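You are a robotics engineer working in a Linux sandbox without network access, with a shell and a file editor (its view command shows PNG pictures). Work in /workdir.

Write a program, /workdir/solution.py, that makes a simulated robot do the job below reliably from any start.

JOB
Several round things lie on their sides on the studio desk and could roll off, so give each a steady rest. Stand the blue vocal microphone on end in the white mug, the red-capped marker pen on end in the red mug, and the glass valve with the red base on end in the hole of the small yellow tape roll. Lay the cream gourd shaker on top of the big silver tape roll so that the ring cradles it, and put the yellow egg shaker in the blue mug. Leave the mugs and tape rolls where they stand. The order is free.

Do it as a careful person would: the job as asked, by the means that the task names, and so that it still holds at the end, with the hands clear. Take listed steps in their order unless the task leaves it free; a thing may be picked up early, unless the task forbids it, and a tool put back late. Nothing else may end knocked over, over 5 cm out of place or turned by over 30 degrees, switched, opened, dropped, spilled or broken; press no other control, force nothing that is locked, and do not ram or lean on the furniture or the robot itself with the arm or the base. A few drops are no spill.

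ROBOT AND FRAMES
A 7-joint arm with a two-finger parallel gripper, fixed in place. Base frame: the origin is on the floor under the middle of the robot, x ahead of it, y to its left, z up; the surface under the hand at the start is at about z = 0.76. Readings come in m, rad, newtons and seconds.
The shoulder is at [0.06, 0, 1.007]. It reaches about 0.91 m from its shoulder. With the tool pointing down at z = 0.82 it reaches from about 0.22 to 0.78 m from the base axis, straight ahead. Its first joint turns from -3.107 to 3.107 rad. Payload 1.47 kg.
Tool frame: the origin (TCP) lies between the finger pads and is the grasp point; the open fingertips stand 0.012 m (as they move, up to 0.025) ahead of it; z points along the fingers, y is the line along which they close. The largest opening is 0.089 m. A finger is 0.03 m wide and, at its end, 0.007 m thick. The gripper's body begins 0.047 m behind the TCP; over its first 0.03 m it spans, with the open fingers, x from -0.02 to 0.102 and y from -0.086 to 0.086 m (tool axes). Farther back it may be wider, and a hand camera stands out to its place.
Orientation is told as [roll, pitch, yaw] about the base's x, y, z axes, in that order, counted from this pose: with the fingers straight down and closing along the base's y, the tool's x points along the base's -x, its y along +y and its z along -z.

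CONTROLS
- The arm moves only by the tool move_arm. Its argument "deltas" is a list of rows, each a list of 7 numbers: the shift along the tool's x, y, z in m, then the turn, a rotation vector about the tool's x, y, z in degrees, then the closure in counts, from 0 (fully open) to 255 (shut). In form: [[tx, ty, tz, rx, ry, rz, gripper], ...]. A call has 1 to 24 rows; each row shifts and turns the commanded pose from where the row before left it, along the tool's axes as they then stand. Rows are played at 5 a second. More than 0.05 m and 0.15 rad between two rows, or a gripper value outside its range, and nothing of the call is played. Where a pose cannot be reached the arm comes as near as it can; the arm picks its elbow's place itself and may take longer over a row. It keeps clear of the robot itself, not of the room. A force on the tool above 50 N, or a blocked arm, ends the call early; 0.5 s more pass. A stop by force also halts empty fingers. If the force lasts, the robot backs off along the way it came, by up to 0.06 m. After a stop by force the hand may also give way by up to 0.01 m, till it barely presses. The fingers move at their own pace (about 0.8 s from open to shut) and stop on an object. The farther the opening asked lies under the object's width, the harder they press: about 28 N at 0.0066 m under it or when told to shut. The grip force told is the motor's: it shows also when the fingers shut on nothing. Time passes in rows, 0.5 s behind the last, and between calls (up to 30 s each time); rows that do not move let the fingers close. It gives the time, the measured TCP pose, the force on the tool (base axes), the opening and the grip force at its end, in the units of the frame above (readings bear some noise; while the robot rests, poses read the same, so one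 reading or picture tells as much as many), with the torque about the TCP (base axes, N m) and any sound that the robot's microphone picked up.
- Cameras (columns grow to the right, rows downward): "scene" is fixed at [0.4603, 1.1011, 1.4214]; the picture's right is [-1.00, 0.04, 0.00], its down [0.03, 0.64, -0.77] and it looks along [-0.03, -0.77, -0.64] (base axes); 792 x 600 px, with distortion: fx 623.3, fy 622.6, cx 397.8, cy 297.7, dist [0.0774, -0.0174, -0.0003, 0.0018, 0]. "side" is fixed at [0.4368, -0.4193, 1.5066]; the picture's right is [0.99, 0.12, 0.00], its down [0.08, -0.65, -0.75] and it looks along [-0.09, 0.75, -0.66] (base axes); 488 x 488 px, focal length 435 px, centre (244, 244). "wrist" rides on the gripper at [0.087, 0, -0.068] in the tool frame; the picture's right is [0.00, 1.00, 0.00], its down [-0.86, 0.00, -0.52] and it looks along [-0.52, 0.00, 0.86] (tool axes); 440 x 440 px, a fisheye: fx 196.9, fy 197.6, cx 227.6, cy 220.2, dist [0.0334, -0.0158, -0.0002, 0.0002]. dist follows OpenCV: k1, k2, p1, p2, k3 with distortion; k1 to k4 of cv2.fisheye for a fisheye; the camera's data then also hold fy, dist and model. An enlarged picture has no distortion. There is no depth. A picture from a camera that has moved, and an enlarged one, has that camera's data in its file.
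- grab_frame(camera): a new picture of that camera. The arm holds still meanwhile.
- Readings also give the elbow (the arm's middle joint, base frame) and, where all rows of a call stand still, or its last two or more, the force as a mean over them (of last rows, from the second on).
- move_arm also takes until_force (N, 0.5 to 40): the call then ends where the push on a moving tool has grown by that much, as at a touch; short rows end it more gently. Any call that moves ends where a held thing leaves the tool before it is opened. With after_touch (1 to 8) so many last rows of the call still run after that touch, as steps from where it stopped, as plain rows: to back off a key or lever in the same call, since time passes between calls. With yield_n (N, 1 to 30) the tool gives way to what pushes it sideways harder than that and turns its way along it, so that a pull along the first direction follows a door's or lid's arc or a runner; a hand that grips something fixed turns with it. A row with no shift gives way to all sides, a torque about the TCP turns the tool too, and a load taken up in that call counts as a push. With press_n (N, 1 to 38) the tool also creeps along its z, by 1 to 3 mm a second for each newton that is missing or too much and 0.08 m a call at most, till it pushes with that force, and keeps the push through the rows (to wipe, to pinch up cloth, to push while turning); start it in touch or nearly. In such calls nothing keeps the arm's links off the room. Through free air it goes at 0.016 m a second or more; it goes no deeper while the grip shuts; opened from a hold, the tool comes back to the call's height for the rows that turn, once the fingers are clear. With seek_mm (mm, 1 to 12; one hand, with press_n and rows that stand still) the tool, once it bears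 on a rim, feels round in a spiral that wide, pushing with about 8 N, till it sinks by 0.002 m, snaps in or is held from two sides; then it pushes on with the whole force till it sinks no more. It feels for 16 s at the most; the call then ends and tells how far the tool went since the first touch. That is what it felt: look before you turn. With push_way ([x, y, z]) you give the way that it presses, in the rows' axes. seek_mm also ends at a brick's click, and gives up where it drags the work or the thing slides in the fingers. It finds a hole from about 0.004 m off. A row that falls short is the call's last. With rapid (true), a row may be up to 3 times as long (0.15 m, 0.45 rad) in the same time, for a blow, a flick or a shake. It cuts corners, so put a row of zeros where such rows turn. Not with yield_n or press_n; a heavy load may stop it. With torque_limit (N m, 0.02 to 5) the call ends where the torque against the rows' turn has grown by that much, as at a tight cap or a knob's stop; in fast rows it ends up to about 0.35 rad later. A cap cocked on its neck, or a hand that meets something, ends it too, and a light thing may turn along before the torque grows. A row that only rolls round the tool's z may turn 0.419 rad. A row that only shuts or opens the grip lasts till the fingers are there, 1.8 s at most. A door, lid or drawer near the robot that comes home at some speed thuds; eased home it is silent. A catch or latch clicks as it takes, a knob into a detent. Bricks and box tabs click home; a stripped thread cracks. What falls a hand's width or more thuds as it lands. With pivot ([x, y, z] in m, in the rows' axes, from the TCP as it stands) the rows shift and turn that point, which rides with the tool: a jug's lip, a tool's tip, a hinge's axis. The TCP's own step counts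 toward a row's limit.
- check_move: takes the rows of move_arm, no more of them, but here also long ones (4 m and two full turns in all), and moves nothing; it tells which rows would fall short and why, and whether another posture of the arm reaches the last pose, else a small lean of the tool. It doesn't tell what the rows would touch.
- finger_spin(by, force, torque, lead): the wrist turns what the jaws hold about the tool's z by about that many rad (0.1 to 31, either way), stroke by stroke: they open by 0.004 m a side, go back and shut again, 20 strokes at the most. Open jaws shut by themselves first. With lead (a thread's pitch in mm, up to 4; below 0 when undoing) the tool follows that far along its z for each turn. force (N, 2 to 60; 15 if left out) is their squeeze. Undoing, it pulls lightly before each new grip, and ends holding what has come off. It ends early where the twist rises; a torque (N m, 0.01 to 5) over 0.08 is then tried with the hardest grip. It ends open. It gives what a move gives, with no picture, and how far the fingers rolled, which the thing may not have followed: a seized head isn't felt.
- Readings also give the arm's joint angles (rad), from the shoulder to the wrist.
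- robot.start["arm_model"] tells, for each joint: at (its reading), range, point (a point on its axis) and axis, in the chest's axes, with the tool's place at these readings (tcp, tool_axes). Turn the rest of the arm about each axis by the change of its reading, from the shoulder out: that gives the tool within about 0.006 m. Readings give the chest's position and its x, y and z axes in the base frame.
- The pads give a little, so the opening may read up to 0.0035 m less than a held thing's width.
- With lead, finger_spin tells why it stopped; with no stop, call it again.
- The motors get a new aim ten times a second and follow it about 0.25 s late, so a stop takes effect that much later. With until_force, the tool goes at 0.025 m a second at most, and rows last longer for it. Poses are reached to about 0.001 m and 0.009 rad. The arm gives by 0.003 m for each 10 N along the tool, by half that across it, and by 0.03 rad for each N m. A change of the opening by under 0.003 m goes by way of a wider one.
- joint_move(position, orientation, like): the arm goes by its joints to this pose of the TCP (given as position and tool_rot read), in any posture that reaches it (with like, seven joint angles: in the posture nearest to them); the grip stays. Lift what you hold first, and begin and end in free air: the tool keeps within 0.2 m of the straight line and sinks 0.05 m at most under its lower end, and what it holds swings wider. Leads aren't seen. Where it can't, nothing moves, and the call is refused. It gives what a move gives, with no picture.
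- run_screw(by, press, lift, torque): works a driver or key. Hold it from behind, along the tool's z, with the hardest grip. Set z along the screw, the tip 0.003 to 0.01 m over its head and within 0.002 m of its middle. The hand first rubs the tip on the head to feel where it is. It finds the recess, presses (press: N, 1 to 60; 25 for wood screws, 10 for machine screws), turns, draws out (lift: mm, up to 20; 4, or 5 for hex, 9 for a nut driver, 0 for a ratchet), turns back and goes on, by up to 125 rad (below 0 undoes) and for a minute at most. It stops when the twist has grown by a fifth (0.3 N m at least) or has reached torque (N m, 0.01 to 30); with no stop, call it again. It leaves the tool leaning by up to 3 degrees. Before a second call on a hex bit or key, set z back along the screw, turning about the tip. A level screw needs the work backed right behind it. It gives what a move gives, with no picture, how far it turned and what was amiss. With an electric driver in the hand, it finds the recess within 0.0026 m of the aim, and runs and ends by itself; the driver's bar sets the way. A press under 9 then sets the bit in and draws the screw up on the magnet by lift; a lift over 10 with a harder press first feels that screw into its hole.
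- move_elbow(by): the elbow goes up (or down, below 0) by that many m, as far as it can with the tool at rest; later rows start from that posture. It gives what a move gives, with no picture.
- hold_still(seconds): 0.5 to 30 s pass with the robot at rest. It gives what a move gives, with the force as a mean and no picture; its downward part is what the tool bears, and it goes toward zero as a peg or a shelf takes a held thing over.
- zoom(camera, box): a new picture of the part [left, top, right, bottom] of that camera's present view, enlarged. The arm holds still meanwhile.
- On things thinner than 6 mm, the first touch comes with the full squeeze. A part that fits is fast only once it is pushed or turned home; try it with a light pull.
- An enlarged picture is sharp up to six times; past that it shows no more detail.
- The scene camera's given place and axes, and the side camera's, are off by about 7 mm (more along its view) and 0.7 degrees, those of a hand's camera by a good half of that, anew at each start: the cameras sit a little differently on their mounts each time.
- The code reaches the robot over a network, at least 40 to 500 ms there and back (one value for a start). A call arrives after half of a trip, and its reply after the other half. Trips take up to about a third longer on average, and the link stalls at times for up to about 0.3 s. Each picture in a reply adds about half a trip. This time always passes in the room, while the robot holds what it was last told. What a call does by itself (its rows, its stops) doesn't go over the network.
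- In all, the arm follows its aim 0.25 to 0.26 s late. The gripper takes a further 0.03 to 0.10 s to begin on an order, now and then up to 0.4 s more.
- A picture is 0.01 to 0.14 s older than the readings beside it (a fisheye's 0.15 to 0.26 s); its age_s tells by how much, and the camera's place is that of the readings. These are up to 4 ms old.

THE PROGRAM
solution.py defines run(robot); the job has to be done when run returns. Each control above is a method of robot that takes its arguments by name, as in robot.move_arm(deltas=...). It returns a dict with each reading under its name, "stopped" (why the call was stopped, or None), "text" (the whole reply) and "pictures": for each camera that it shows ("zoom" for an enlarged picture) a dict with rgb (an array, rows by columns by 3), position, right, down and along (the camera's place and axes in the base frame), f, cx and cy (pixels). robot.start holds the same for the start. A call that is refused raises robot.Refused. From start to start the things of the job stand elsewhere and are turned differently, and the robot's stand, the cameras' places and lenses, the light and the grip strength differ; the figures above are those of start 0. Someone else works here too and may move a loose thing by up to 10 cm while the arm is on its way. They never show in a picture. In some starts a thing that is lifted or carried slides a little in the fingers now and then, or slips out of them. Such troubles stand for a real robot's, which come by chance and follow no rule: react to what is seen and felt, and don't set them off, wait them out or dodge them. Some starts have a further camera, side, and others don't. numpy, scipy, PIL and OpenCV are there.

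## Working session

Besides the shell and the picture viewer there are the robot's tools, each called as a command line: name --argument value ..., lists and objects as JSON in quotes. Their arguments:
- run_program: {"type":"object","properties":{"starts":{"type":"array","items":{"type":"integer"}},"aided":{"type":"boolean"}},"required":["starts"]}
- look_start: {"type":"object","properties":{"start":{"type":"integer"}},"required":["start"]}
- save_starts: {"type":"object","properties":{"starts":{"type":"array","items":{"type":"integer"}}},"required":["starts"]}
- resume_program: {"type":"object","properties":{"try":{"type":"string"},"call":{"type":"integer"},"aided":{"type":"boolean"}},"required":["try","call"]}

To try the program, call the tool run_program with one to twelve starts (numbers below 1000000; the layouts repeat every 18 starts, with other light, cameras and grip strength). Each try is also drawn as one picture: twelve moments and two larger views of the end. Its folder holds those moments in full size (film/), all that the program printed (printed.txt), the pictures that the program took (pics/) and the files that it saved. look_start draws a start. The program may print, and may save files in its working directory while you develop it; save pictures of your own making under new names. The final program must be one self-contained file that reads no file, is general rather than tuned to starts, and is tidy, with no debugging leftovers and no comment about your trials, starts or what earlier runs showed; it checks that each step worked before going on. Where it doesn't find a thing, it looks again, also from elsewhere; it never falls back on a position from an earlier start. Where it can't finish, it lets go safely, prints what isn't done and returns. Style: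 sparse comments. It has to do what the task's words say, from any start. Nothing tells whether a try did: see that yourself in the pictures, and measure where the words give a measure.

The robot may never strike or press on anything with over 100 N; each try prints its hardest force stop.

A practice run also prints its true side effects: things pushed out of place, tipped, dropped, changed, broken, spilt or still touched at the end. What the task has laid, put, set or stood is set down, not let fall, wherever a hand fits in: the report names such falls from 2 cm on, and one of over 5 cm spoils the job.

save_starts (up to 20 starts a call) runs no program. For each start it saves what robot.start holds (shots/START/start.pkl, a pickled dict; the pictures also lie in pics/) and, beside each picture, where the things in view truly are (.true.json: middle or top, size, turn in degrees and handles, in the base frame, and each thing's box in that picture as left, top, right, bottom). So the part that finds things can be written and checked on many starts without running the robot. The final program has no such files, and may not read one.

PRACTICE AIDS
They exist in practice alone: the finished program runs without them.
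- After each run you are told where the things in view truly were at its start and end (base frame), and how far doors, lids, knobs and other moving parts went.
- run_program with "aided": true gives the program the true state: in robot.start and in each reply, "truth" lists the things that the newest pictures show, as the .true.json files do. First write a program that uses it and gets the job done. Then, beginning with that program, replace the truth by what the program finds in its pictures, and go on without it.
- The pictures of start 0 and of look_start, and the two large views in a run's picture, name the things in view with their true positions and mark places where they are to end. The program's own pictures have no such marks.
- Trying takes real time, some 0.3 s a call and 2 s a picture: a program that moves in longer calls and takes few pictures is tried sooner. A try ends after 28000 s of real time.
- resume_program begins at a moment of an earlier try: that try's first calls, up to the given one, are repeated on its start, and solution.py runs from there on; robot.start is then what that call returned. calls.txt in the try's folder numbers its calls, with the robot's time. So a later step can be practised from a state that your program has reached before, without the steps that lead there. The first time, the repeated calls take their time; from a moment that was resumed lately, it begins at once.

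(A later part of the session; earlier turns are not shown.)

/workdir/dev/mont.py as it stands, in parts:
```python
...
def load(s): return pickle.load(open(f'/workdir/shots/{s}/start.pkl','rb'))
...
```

View /workdir/v/scene0.png

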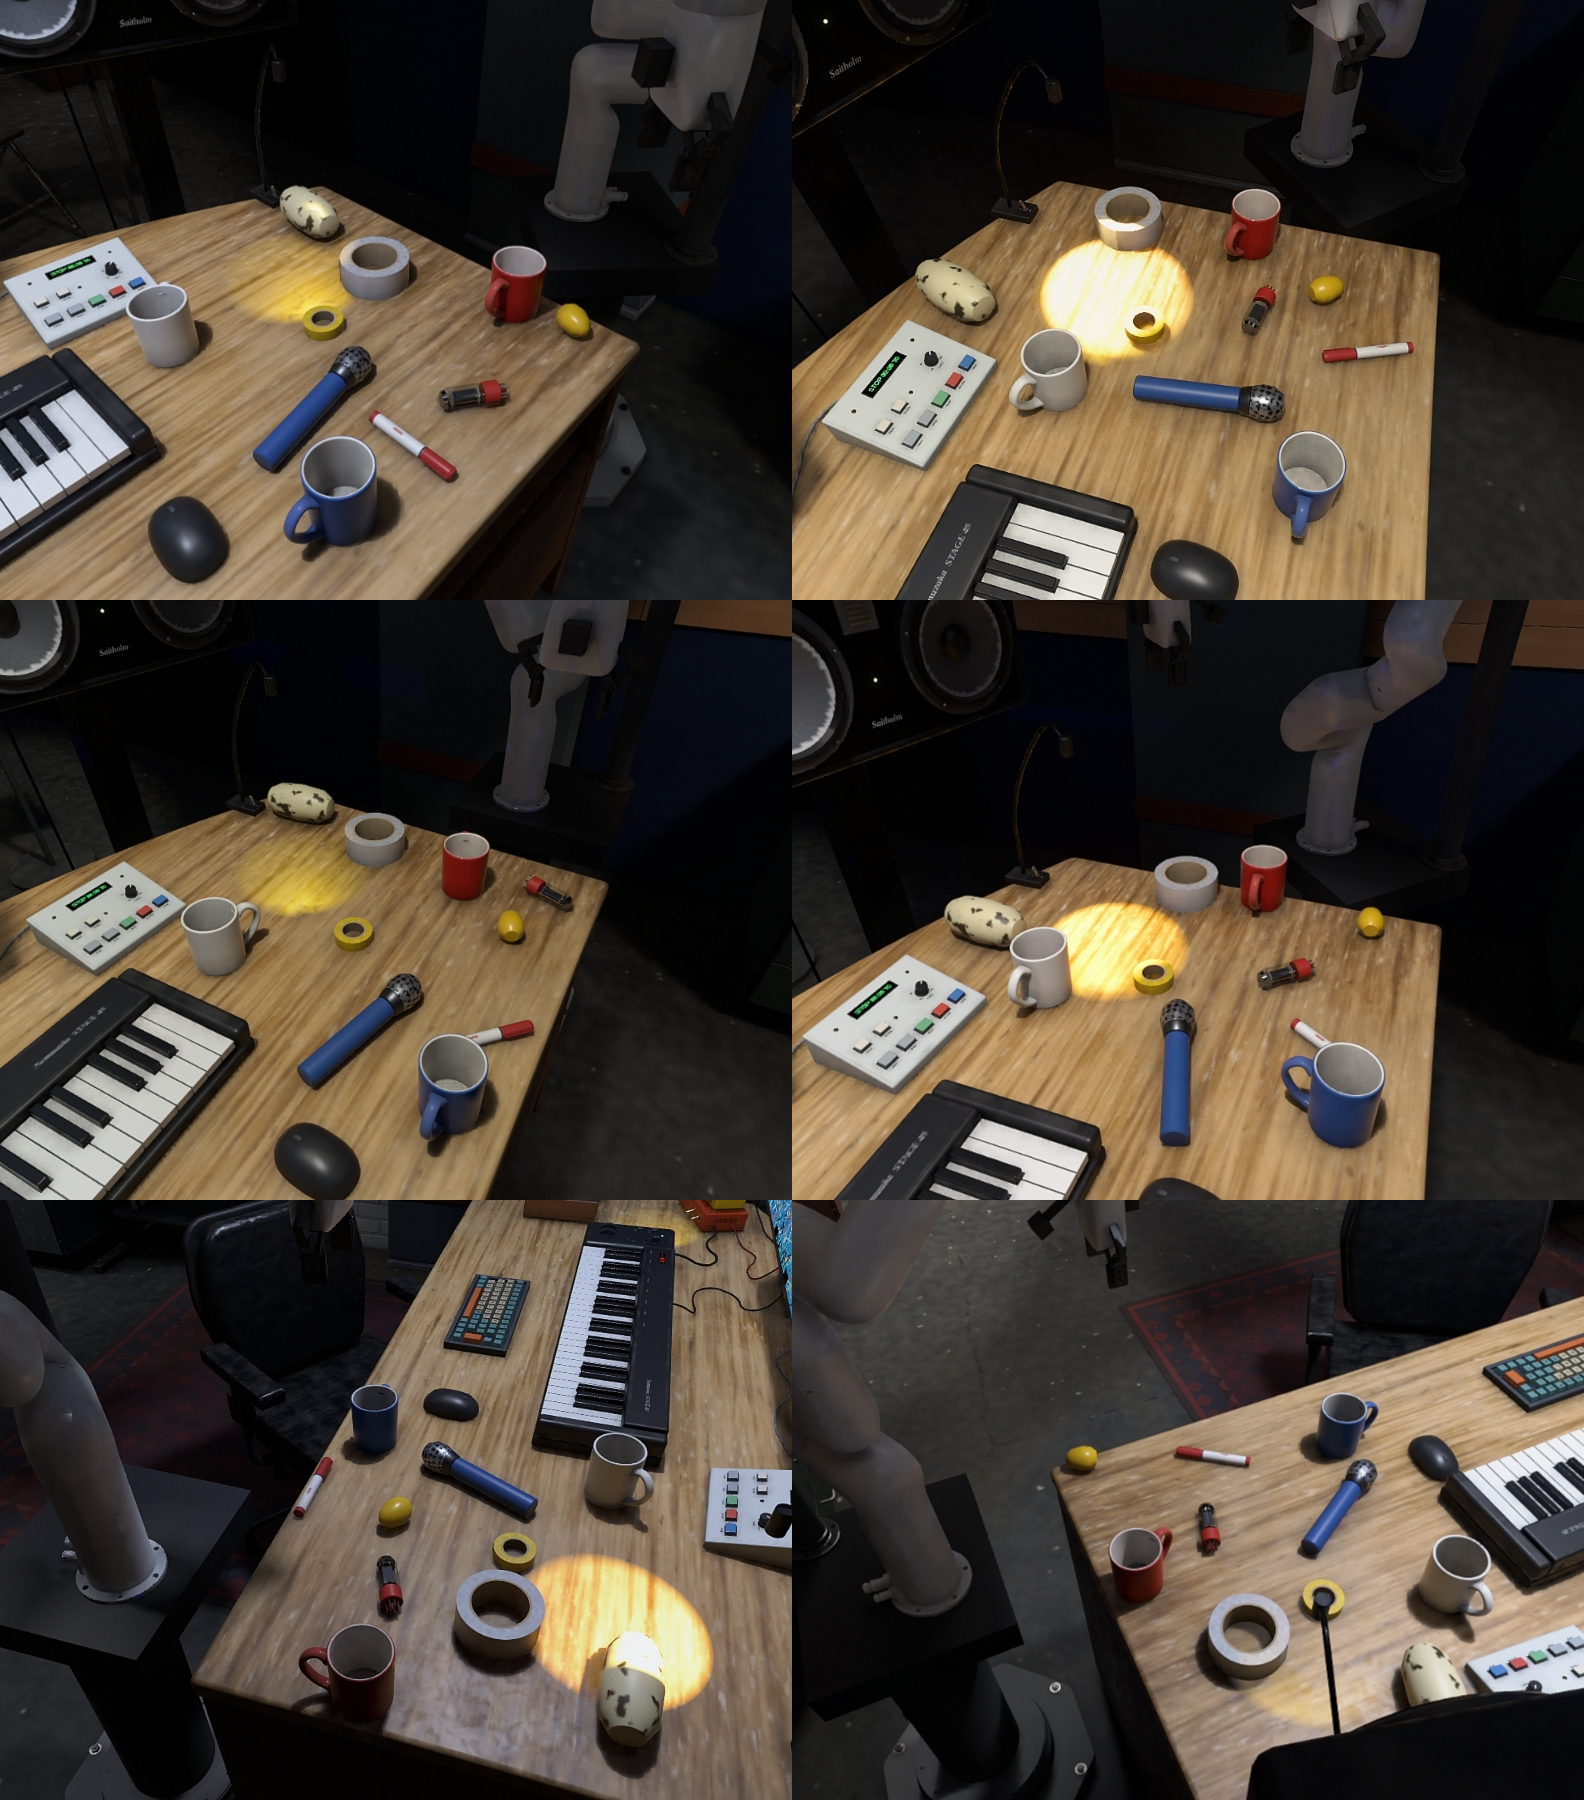

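View /workdir/v/scene1.png

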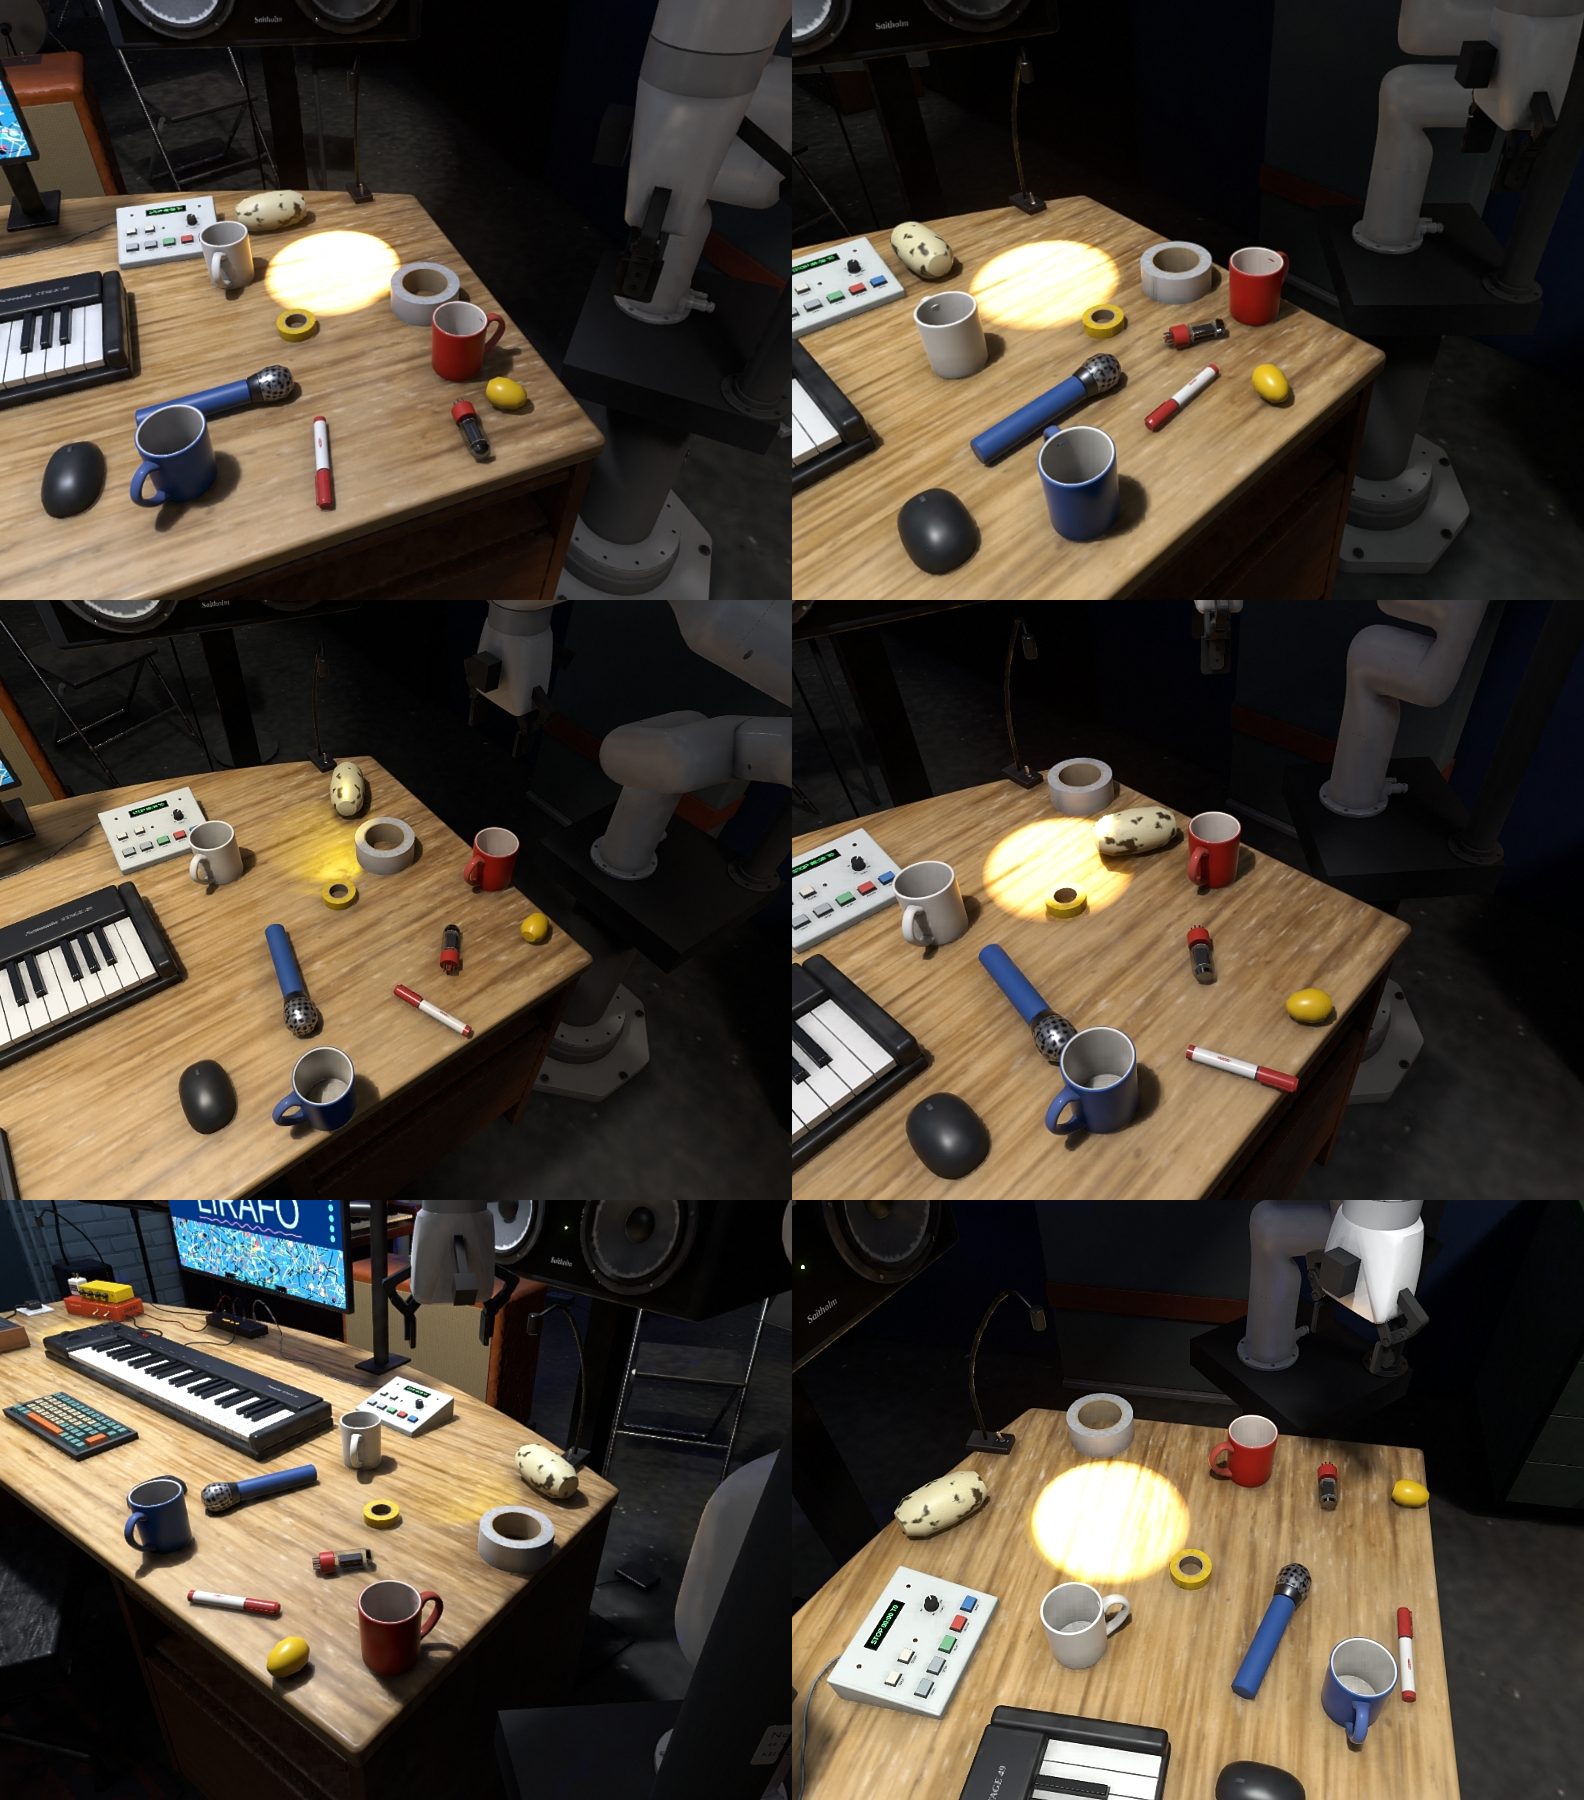

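View /workdir/v/scene2.png

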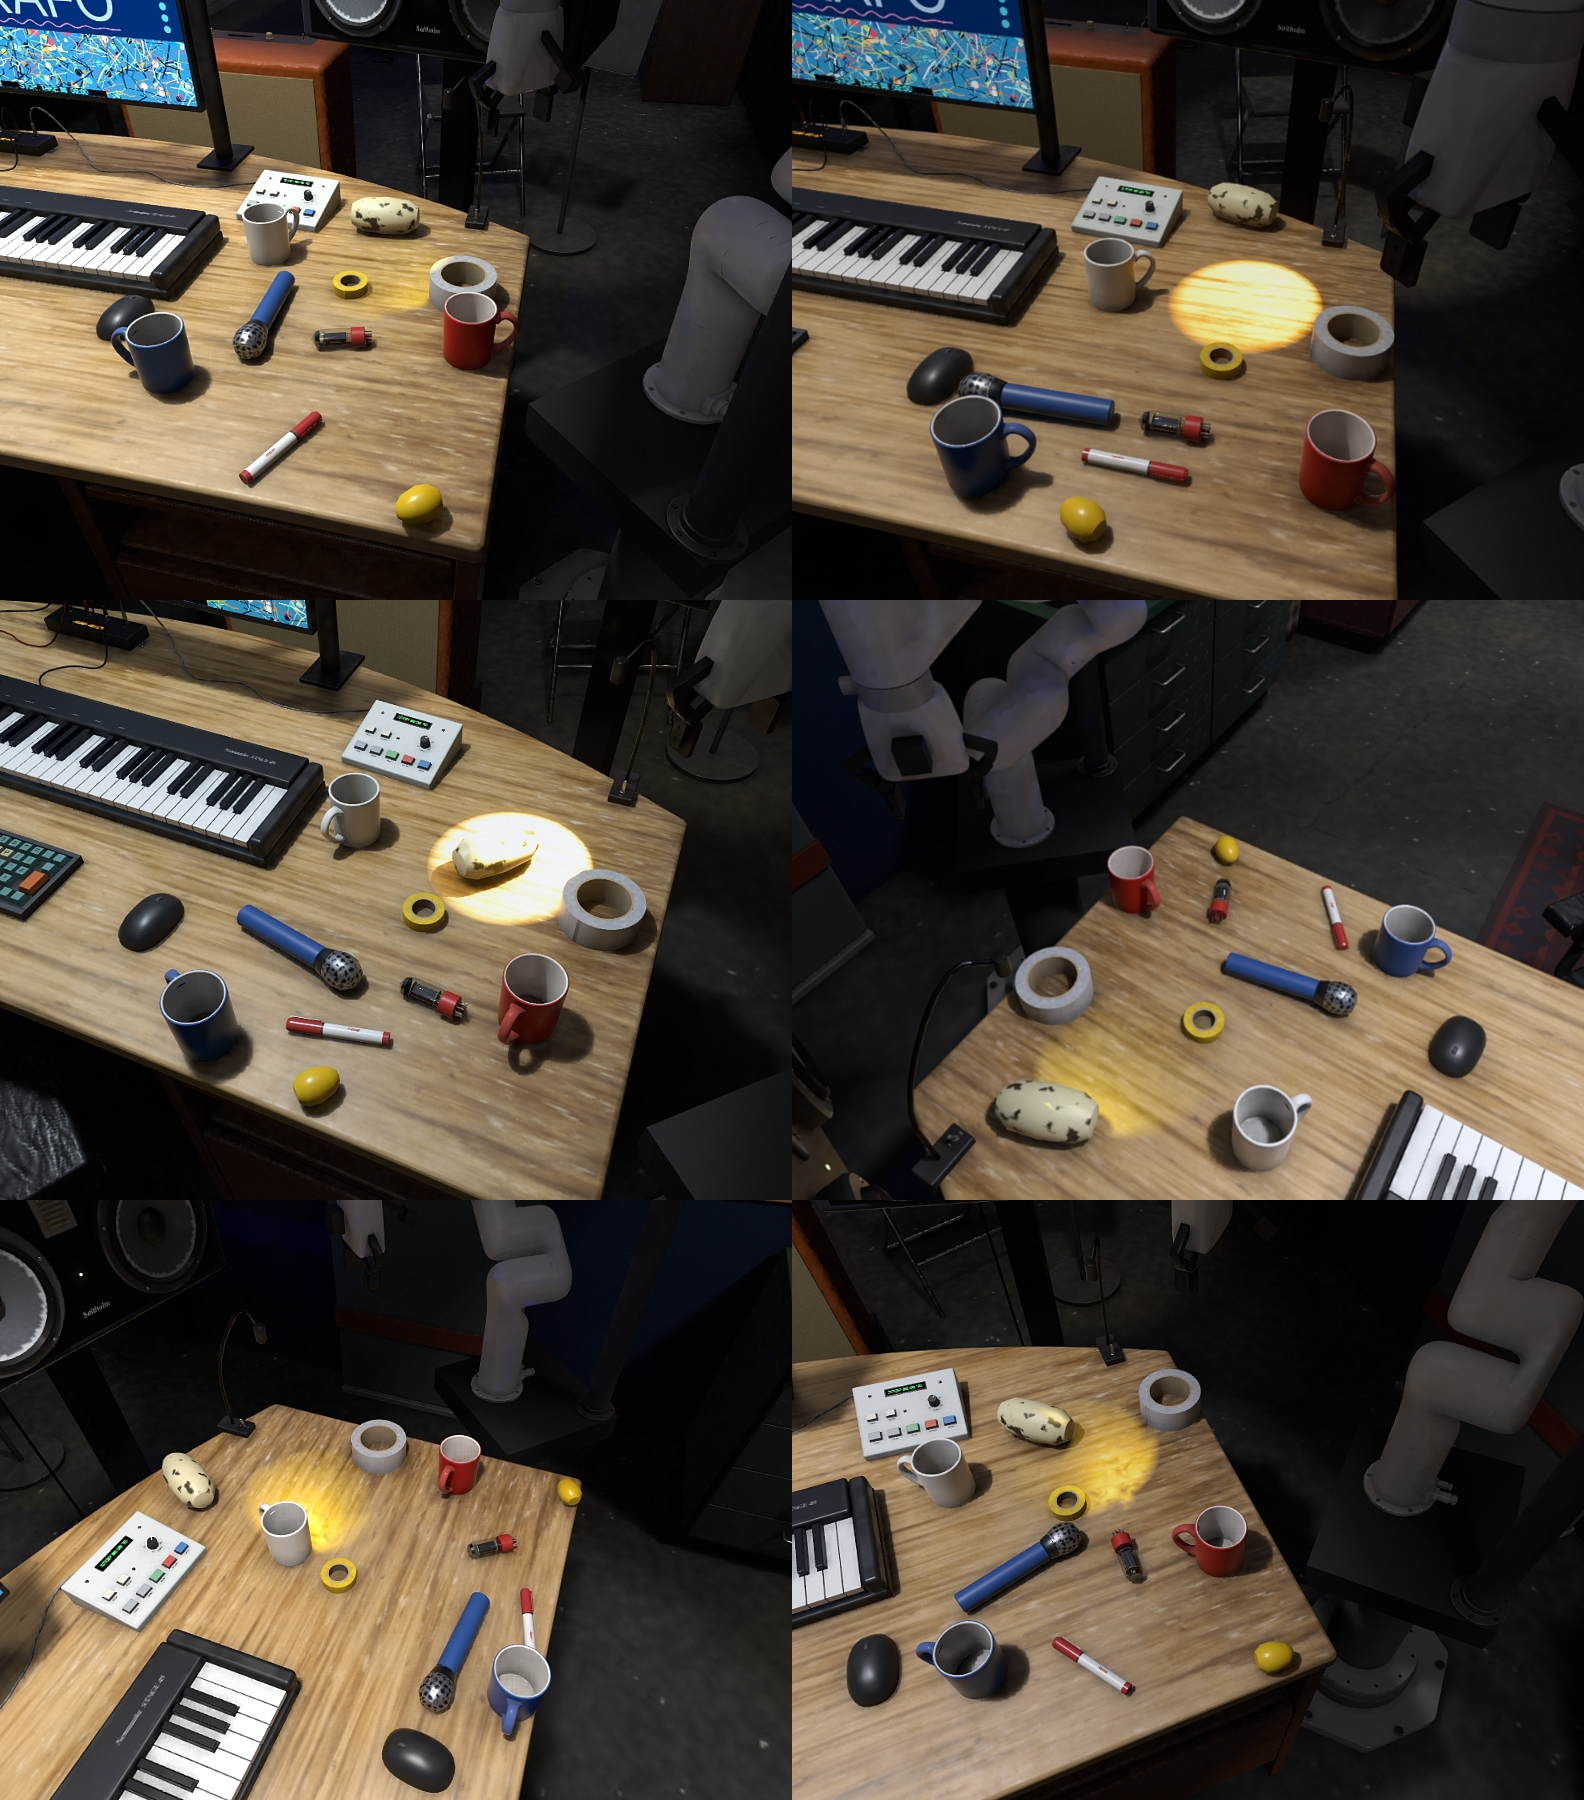

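View /workdir/v/wrist.png

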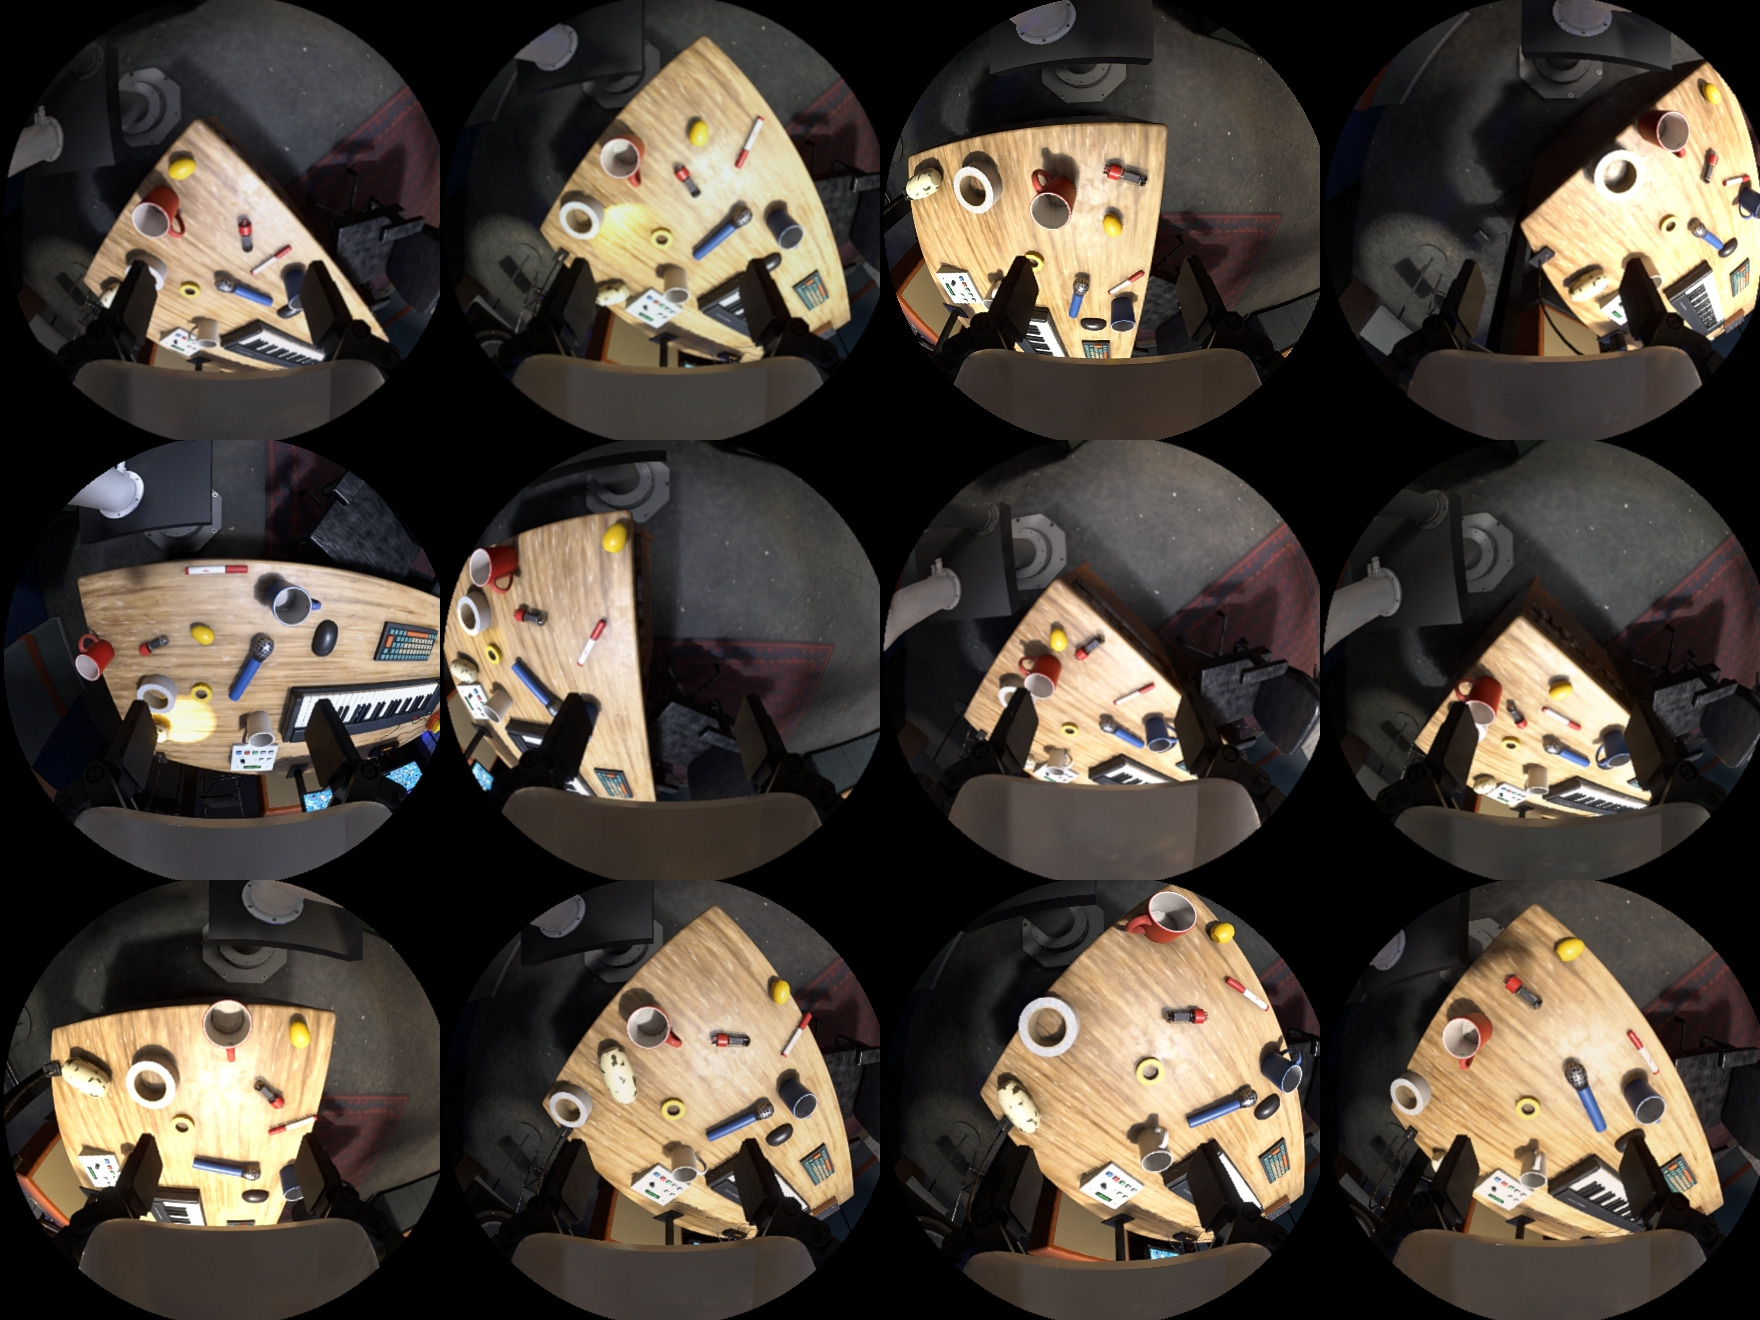

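```bash
cd /workdir; python3 - <<'E'
import json,pickle,numpy as np
for s in range(18):
    st=pickle.load(open(f'shots/{s}/start.pkl','rb'))
    print(s,st['position'],st['tool_rot'],{c:(np.round(p['position'],2).tolist(),int(p['f'])) for c,p in st['pictures'].items() if c!='wrist'})
    T={}
    for c in ['scene','side','wrist']:
        for t in json.load(open(f'shots/{s}/pics/000_{c}.true.json'))['things']:
            if 'size' not in t: print('   ??',c,t); continue
            T.setdefault((t['name'],tuple(t['centre'])),[t,[]])[1].append(c[:2])
    print('   ',' '.join(f"{k[0][:3]}:{np.hypot(k[1][0]-.06,k[1][1]):.2f}@{np.degrees(np.arctan2(k[1][1],k[1][0]-.06)):.0f}" +('' if 'sc' in T[k][1] else '!') for k in sorted(T)), set((k[0][:3],tuple(T[k][0]['size']),T[k][0]['foot_top_z'][0]) for k in T) if s in(0,7,13) else '')
E
```

```text
0 [0.1501, 0.485, 1.0967] [0.0, 0.0, 0.0] {'scene': ([0.46, 1.1, 1.42], 623), 'side': ([0.44, -0.42, 1.51], 435)}
    amp:0.60@62 duc:0.48@31 egg:0.41@74 gou:0.54@9 ins:0.61@37 mar:0.71@59 mug:0.41@60 mug:0.84@57 mug:0.81@29 voc:0.73@48 {('duc', (0.115, 0.115, 0.048), 0.76), ('voc', (0.048, 0.211, 0.048), 0.759), ('egg', (0.045, 0.055, 0.043), 0.76), ('amp', (0.032, 0.095, 0.03), 0.76), ('gou', (0.136, 0.07, 0.07), 0.76), ('ins', (0.062, 0.062, 0.019), 0.76), ('mar', (0.135, 0.02, 0.018), 0.76), ('mug', (0.116, 0.078, 0.095), 0.76)}
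1 [0.3466, 0.2769, 1.151] [0.0, 0.0, 0.0] {'scene': ([0.83, 0.83, 1.57], 643), 'side': ([0.26, 1.03, 1.88], 666)}
    amp:0.48@41 duc:0.46@5 egg:0.42@54 gou:0.77@5 ins:0.59@26 mar:0.53@60 mug:0.36@32 mug:0.78@51 mug:0.77@23 voc:0.66@39 
2 [0.3655, 0.122, 1.0937] [0.0, 0.0, 0.0] {'scene': ([1.25, 0.3, 1.43], 587), 'side': ([0.13, 0.61, 1.43], 376)}
    amp:0.38@25 duc:0.40@-27 egg:0.48@16 gou:0.49@-49 ins:0.60@-9 mar:0.70@15 mug:0.37@2 mug:0.75@-19 mug:0.83@12 voc:0.75@2 
3 [0.3907, -0.0714, 1.1207] [0.0, 0.0, 0.0] {'scene': ([0.82, 0.98, 1.43], 645), 'side': ([-0.31, 1.0, 1.6], 576)}
   ?? scene {'name': 'right gooseneck lamp switch', 'centre': [0.668, -0.081, 0.789], 'handles': [[0.668, -0.081, 0.792]], 'moves': 'turns', 'axis': [0.71, 0.71, 0.0], 'pivot': [0.665, -0.078, 0.777], 'now': 38.0, 'shut_open': [0.0, 38.0], 'box': [240, 266, 246, 275]}
   ?? side {'name': 'right gooseneck lamp switch', 'centre': [0.668, -0.081, 0.789], 'handles': [[0.668, -0.081, 0.792]], 'moves': 'turns', 'axis': [0.71, 0.71, 0.0], 'pivot': [0.665, -0.078, 0.777], 'now': 38.0, 'shut_open': [0.0, 38.0]}
   ?? wrist {'name': 'right gooseneck lamp switch', 'centre': [0.668, -0.081, 0.789], 'handles': [[0.668, -0.081, 0.792]], 'moves': 'turns', 'axis': [0.71, 0.71, 0.0], 'pivot': [0.665, -0.078, 0.777], 'now': 38.0, 'shut_open': [0.0, 38.0]}
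    amp:0.49@48 duc:0.38@12 egg:0.34@67 gou:0.72@4 ins:0.58@28 mar:0.63@56 mug:0.32@33 mug:0.72@55 mug:0.72@19 voc:0.72@39 
4 [0.3155, 0.2546, 1.1485] [0.0, 0.0, 0.0] {'scene': ([0.64, -0.54, 1.53], 693), 'side': ([0.76, 0.79, 1.53], 470)}
    amp:0.40@9 duc:0.55@5 egg:0.41@28 gou:0.72@-2 ins:0.58@18 mar:0.31@47 mug:0.48@56 mug:0.41@-16 mug:0.77@27 voc:0.56@34 
5 [0.471, 0.2164, 1.0869] [0.0, 0.0, 0.0] {'scene': ([0.18, -0.74, 1.68], 701), 'side': ([1.12, -0.01, 1.68], 442)}
    amp:0.45@-13 duc:0.51@-38 egg:0.32@23 gou:0.77@-40 ins:0.62@-29 mar:0.52@5 mug:0.35@-25 mug:0.81@-28 mug:0.76@-2 voc:0.68@-14 
6 [0.0989, 0.4733, 1.134] [0.0, 0.0, 0.0] {'scene': ([0.1, 0.96, 1.46], 629), 'side': ([1.06, 0.12, 1.64], 455)}
    amp:0.46@67 duc:0.40@29 egg:0.38@66 gou:0.73@7 ins:0.61@33 mar:0.65@58 mug:0.38@51 mug:0.82@53 mug:0.74@22 voc:0.74@45 
7 [0.1035, 0.4141, 1.0811] [0.0, 0.0, 0.0] {'scene': ([0.42, 1.08, 1.39], 659), 'side': ([1.15, 0.65, 1.54], 454)}
    amp:0.49@42 duc:0.43@25 egg:0.51@59 gou:0.83@9 ins:0.58@30 mar:0.59@50 mug:0.36@44 mug:0.78@51 mug:0.79@27 voc:0.72@41 {('duc', (0.115, 0.115, 0.048), 0.76), ('voc', (0.048, 0.211, 0.048), 0.759), ('egg', (0.045, 0.055, 0.043), 0.76), ('amp', (0.032, 0.095, 0.03), 0.76), ('gou', (0.136, 0.07, 0.07), 0.76), ('ins', (0.062, 0.062, 0.019), 0.76), ('mar', (0.135, 0.02, 0.018), 0.76), ('mug', (0.116, 0.078, 0.095), 0.76)}
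8 [0.3665, -0.0922, 1.0941] [0.0, 0.0, 0.0] {'scene': ([0.9, 0.42, 1.56], 566), 'side': ([1.21, -0.32, 1.56], 462)}
    amp:0.44@0 duc:0.48@-33 egg:0.30@10 gou:0.58@-50 ins:0.57@-22 mar:0.54@8 mug:0.30@-18 mug:0.80@-29 mug:0.77@9 voc:0.70@-8 
9 [0.3745, 0.246, 1.1442] [0.0, 0.0, 0.0] {'scene': ([0.47, 1.0, 1.45], 649), 'side': ([0.97, 0.49, 1.64], 486)}
    amp:0.52@50 duc:0.51@-3 egg:0.54@67 gou:0.44@18 ins:0.59@26 mar:0.65@62 mug:0.38@37 mug:0.78@52 mug:0.78@24 voc:0.73@39 
10 [0.4754, 0.2431, 1.1092] [0.0, 0.0, 0.0] {'scene': ([-0.32, 0.38, 1.38], 610), 'side': ([0.59, 1.1, 1.4], 494)}
    amp:0.54@47 duc:0.41@18 egg:0.50@70 gou:0.57@2 ins:0.60@34 mar:0.63@62 mug:0.38@59 mug:0.83@57 mug:0.77@28 voc:0.81@43 
11 [0.3322, 0.4182, 1.1267] [0.0, 0.0, 0.0] {'scene': ([0.9, 0.86, 1.61], 692), 'side': ([-0.34, 0.43, 1.44], 482)}
    amp:0.41@63 duc:0.42@4 egg:0.47@78 gou:0.72@4 ins:0.59@38 mar:0.72@64 mug:0.38@42 mug:0.79@57 mug:0.75@31 voc:0.68@50 
12 [0.3761, 0.1085, 1.0842] [0.0, 0.0, 0.0] {'scene': ([-0.32, 0.73, 1.44], 651), 'side': ([0.1, 1.4, 1.62], 575)}
   ?? scene {'name': 'right gooseneck lamp switch', 'centre': [0.597, -0.01, 0.789], 'handles': [[0.598, -0.011, 0.792]], 'moves': 'turns', 'axis': [0.71, 0.71, 0.0], 'pivot': [0.594, -0.007, 0.777], 'now': 38.0, 'shut_open': [0.0, 38.0], 'box': [475, 209, 478, 218]}
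   ?? side {'name': 'right gooseneck lamp switch', 'centre': [0.597, -0.01, 0.789], 'handles': [[0.598, -0.011, 0.792]], 'moves': 'turns', 'axis': [0.71, 0.71, 0.0], 'pivot': [0.594, -0.007, 0.777], 'now': 38.0, 'shut_open': [0.0, 38.0]}
   ?? wrist {'name': 'right gooseneck lamp switch', 'centre': [0.597, -0.01, 0.789], 'handles': [[0.598, -0.011, 0.792]], 'moves': 'turns', 'axis': [0.71, 0.71, 0.0], 'pivot': [0.594, -0.007, 0.777], 'now': 38.0, 'shut_open': [0.0, 38.0]}
    amp:0.53@49 duc:0.39@24 egg:0.47@88 gou:0.64@14 ins:0.57@34 mar:0.60@71 mug:0.31@47 mug:0.79@57 mug:0.76@30 voc:0.67@46 
13 [0.1718, 0.3149, 1.1656] [0.0, 0.0, 0.0] {'scene': ([-0.08, 0.71, 1.44], 663), 'side': ([0.86, 1.66, 1.83], 670)}
    amp:0.55@49 duc:0.37@16 egg:0.64@63 gou:0.76@2 ins:0.52@34 mar:0.59@56 mug:0.33@59 mug:0.76@57 mug:0.74@27 voc:0.74@49 {('duc', (0.115, 0.115, 0.048), 0.76), ('voc', (0.048, 0.211, 0.048), 0.759), ('egg', (0.045, 0.055, 0.043), 0.76), ('amp', (0.032, 0.095, 0.03), 0.76), ('gou', (0.136, 0.07, 0.07), 0.76), ('ins', (0.062, 0.062, 0.019), 0.76), ('mar', (0.135, 0.02, 0.018), 0.76), ('mug', (0.116, 0.078, 0.095), 0.76)}
14 [0.3819, 0.088, 1.135] [0.0, 0.0, 0.0] {'scene': ([-0.06, 0.62, 1.57], 713), 'side': ([0.51, 1.09, 1.41], 517)}
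    amp:0.52@48 duc:0.40@15 egg:0.64@63 gou:0.58@19 ins:0.60@34 mar:0.63@56 mug:0.40@48 mug:0.81@58 mug:0.79@29 voc:0.73@47 
15 [0.4078, -0.0515, 1.1148] [0.0, 0.0, 0.0] {'scene': ([1.09, 0.12, 1.67], 670), 'side': ([0.2, 0.73, 1.67], 450)}
   ?? scene {'name': 'right gooseneck lamp switch', 'centre': [0.703, -0.116, 0.789], 'handles': [[0.704, -0.117, 0.792]], 'moves': 'turns', 'axis': [0.71, 0.71, 0.0], 'pivot': [0.7, -0.113, 0.777], 'now': 38.0, 'shut_open': [0.0, 38.0], 'box': [154, 535, 164, 540]}
   ?? side {'name': 'right gooseneck lamp switch', 'centre': [0.703, -0.116, 0.789], 'handles': [[0.704, -0.117, 0.792]], 'moves': 'turns', 'axis': [0.71, 0.71, 0.0], 'pivot': [0.7, -0.113, 0.777], 'now': 38.0, 'shut_open': [0.0, 38.0]}
   ?? wrist {'name': 'right gooseneck lamp switch', 'centre': [0.703, -0.116, 0.789], 'handles': [[0.704, -0.117, 0.792]], 'moves': 'turns', 'axis': [0.71, 0.71, 0.0], 'pivot': [0.7, -0.113, 0.777], 'now': 38.0, 'shut_open': [0.0, 38.0]}
    amp:0.45@48 duc:0.43@5 egg:0.42@63 gou:0.64@1 ins:0.59@25 mar:0.64@54 mug:0.33@36 mug:0.78@51 mug:0.78@23 voc:0.64@39 
16 [0.3913, -0.0201, 1.0957] [0.0, 0.0, 0.0] {'scene': ([0.75, 0.91, 1.62], 561), 'side': ([-0.2, 0.47, 1.62], 455)}
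   ?? scene {'name': 'right gooseneck lamp switch', 'centre': [0.668, -0.081, 0.789], 'handles': [[0.668, -0.081, 0.792]], 'moves': 'turns', 'axis': [0.71, 0.71, 0.0], 'pivot': [0.665, -0.078, 0.777], 'now': 38.0, 'shut_open': [0.0, 38.0], 'box': [239, 218, 245, 226]}
   ?? side {'name': 'right gooseneck lamp switch', 'centre': [0.668, -0.081, 0.789], 'handles': [[0.668, -0.081, 0.792]], 'moves': 'turns', 'axis': [0.71, 0.71, 0.0], 'pivot': [0.665, -0.078, 0.777], 'now': 38.0, 'shut_open': [0.0, 38.0]}
   ?? wrist {'name': 'right gooseneck lamp switch', 'centre': [0.668, -0.081, 0.789], 'handles': [[0.668, -0.081, 0.792]], 'moves': 'turns', 'axis': [0.71, 0.71, 0.0], 'pivot': [0.665, -0.078, 0.777], 'now': 38.0, 'shut_open': [0.0, 38.0]}
    amp:0.51@57 duc:0.38@17 egg:0.39@79 gou:0.75@4 ins:0.67@34 mar:0.67@63 mug:0.37@45 mug:0.80@60 mug:0.67@23 voc:0.73@53 
17 [0.4279, 0.0434, 1.1263] [0.0, 0.0, 0.0] {'scene': ([0.13, 0.78, 1.69], 653), 'side': ([1.11, 0.14, 1.62], 495)}
   ?? scene {'name': 'right gooseneck lamp switch', 'centre': [0.668, -0.081, 0.789], 'handles': [[0.668, -0.081, 0.792]], 'moves': 'turns', 'axis': [0.71, 0.71, 0.0], 'pivot': [0.665, -0.078, 0.777], 'now': 38.0, 'shut_open': [0.0, 38.0], 'box': [318, 144, 322, 153]}
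   ?? side {'name': 'right gooseneck lamp switch', 'centre': [0.668, -0.081, 0.789], 'handles': [[0.668, -0.081, 0.792]], 'moves': 'turns', 'axis': [0.71, 0.71, 0.0], 'pivot': [0.665, -0.078, 0.777], 'now': 38.0, 'shut_open': [0.0, 38.0]}
   ?? wrist {'name': 'right gooseneck lamp switch', 'centre': [0.668, -0.081, 0.789], 'handles': [[0.668, -0.081, 0.792]], 'moves': 'turns', 'axis': [0.71, 0.71, 0.0], 'pivot': [0.665, -0.078, 0.777], 'now': 38.0, 'shut_open': [0.0, 38.0]}
    amp:0.50@42 duc:0.44@-0 egg:0.41@76 gou:0.66@13 ins:0.58@28 mar:0.61@56 mug:0.37@47 mug:0.77@50 mug:0.80@24 voc:0.66@39 
```

```bash
cd /workdir; cat > solution.py <<'E'
import numpy as np, pickle, time, os, sys
def run(robot):
    print(os.getcwd(), sys.version, os.cpu_count())
    s=robot.start
    print({k:v for k,v in s.items() if k not in('pictures','text','arm_model','truth')})
    print(s.get('truth'))
    def show(r):
        print({k:(v if k!='pictures' else {c:{a:(b if a!='rgb' else b.shape) for a,b in p.items()} for c,p in v.items()}) for k,v in r.items() if k!='truth'})
    t=time.time()
    for box in ([420,350,520,450],[280,280,380,380],[500,220,792,420],[600,0,792,200],[220,20,340,220]):
        r=robot.zoom(camera='scene',box=box); show(r); print(time.time()-t)
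    r=robot.zoom(camera='wrist',box=[120,120,330,330]); show(r); print(time.time()-t)
    r=robot.move_arm(deltas=[[-0.04,0,0,0,0,0,0]]*4); show(r); print(time.time()-t)
    r=robot.check_move(deltas=[[-0.6,0,0,0,0,0,0]]); show(r); print(time.time()-t)
    r=robot.check_move(deltas=[[-0.1,0,0,0,0,0,0]]); show(r); print(time.time()-t)
    r=robot.joint_move(position=[0.35,0.4,1.0],orientation=[0,-1.2,0.8]); show(r); print(time.time()-t)
    r=robot.grab_frame(camera='scene'); show(r); print(time.time()-t)
    r=robot.grab_frame(camera='wrist'); show(r); print(time.time()-t)
    r=robot.hold_still(seconds=0.5); show(r); print(time.time()-t)
E
```

```text
(no output)
```

run_program --starts '[0]' --aided true

```text
start 0: the program ran to its end; ended at 9 s after 13 calls; force stops 0; side effects: none; picture: runs/002_start0/film.png
truly, at the start (base frame, m): gourd shaker middle [0.591, 0.084, 0.795], turned 128.0 degrees; duct tape middle [0.469, 0.249, 0.784], turned 99.0 degrees; egg shaker middle [0.171, 0.395, 0.781], turned -160.0 degrees; mug middle [0.523, 0.704, 0.807], turned 45.0 degrees; marker pen middle [0.428, 0.603, 0.769], turned 135.0 degrees; mug middle [0.264, 0.35, 0.807], turned 45.0 degrees; vocal microphone middle [0.549, 0.54, 0.784], turned -35.0 degrees; mug middle [0.773, 0.392, 0.807], turned -83.0 degrees; amplifier valve middle [0.342, 0.53, 0.775], turned 99.0 degrees; insulating tape middle [0.551, 0.369, 0.769], turned -34.0 degrees
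truly, at the end (base frame, m): gourd shaker middle [0.591, 0.084, 0.795], turned 128.0 degrees; duct tape middle [0.469, 0.249, 0.784], turned 99.0 degrees; egg shaker middle [0.171, 0.395, 0.781], turned -160.0 degrees; mug middle [0.523, 0.704, 0.807], turned 45.0 degrees; marker pen middle [0.428, 0.603, 0.769], turned 135.0 degrees; mug middle [0.264, 0.35, 0.807], turned 45.0 degrees; vocal microphone middle [0.549, 0.54, 0.784], turned -35.0 degrees; mug middle [0.773, 0.392, 0.807], turned -83.0 degrees; amplifier valve middle [0.342, 0.53, 0.775], turned 99.0 degrees; insulating tape middle [0.551, 0.369, 0.769], turned -34.0 degrees; desk writing board middle [0.463, 0.452, 0.679], slid to 0.0 (shut 0.0, open 0.32)
truly, parts that move: desk writing board slides from 0 (shut) to 320 (open) mm: 0 at the start, 0 to 0 on the way, 0 at the end
, -0.5, -0.1]\ntorque: [-0.01, 0.04, -0.08]\ngrip_width: 0.0887\ngripper_force: 0.0\njoint angles: [-0.061, -0.522, 1.079, 2.471, 3.016, 0.241, 0.606]\nelbow: [-0.0631, 0.0576, 1.272]\nchest position: [0.0, 0.0001, 1.007]\nchest axes: [[1.0, 0.0, 0.0], [0.0, 1.0, 0.0], [0.0, 0.0, 1.0]]', 'clock': 7.6, 'position': [0.3501, 0.4, 0.9992], 'tool_rot': [0.012, -1.202, 0.789], 'force': [0.6, -0.5, -0.1], 'torque': [-0.01, 0.04, -0.08], 'grip_width': 0.0887, 'gripper_force': 0.0, 'joint angles': [-0.061, -0.522, 1.079, 2.471, 3.016, 0.241, 0.606], 'elbow': [-0.0631, 0.0576, 1.272], 'chest position': [0.0, 0.0001, 1.007], 'chest axes': [[1.0, 0.0, 0.0], [0.0, 1.0, 0.0], [0.0, 0.0, 1.0]], 'pictures': {}}
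16.69487762451172
{'stopped': None, 'text': 'taken', 'taken': '', 'pictures': {'scene': {'position': array([0.4603, 1.1011, 1.4214]), 'right': array([-0.9992,  0.0409,  0.    ]), 'down': array([ 0.0261,  0.637 , -0.7704]), 'along': array([-0.0315, -0.7698, -0.6375]), 'f': 623.3, 'cx': 397.8, 'cy': 297.7, 'fy': 622.6, 'dist': array([ 0.0774, -0.0174, -0.0003,  0.0018,  0.    ]), 'model': 'radial', 'age_s': 0.095, 'rgb': (600, 792, 3)}}}
19.256389617919922
{'stopped': None, 'text': 'taken', 'taken': '', 'pictures': {'wrist': {'position': array([0.2836, 0.3322, 0.9427]), 'right': array([-0.718 ,  0.6959,  0.0023]), 'down': array([-0.1202, -0.1275,  0.9846]), 'along': array([0.6854, 0.7067, 0.1752]), 'f': 196.9, 'cx': 227.6, 'cy': 220.2, 'fy': 197.6, 'dist': array([ 0.0334, -0.0158, -0.0002,  0.0002]), 'model': 'fisheye', 'age_s': 0.212, 'rgb': (440, 440, 3)}}}
21.70988154411316
{'stopped': None, 'text': 'clock: 9.2\nposition: [0.3501, 0.4004, 0.9996]\ntool_rot: [0.007, -1.202, 0.794]\nforce: [1.0, 0.7, -0.2]\nmean force: [0.08, -0.15, -0.06]\ntorque: [0.0, 0.03, 0.0]\ngrip_width: 0.0887\ngripper_force: 0.1\njoint angles: [-0.061, -0.522, 1.079, 2.47, 3.014, 0.239, 0.604]\nelbow: [-0.0576, 0.0516, 1.2716]\nchest position: [0.0, 0.0001, 1.007]\nchest axes: [[1.0, 0.0, 0.0], [0.0, 1.0, 0.0], [0.0, 0.0, 1.0]]', 'clock': 9.2, 'position': [0.3501, 0.4004, 0.9996], 'tool_rot': [0.007, -1.202, 0.794], 'force': [1.0, 0.7, -0.2], 'mean force': [0.08, -0.15, -0.06], 'torque': [0.0, 0.03, 0.0], 'grip_width': 0.0887, 'gripper_force': 0.1, 'joint angles': [-0.061, -0.522, 1.079, 2.47, 3.014, 0.239, 0.604], 'elbow': [-0.0576, 0.0516, 1.2716], 'chest position': [0.0, 0.0001, 1.007], 'chest axes': [[1.0, 0.0, 0.0], [0.0, 1.0, 0.0], [0.0, 0.0, 1.0]], 'pictures': {}}
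22.952030897140503
```

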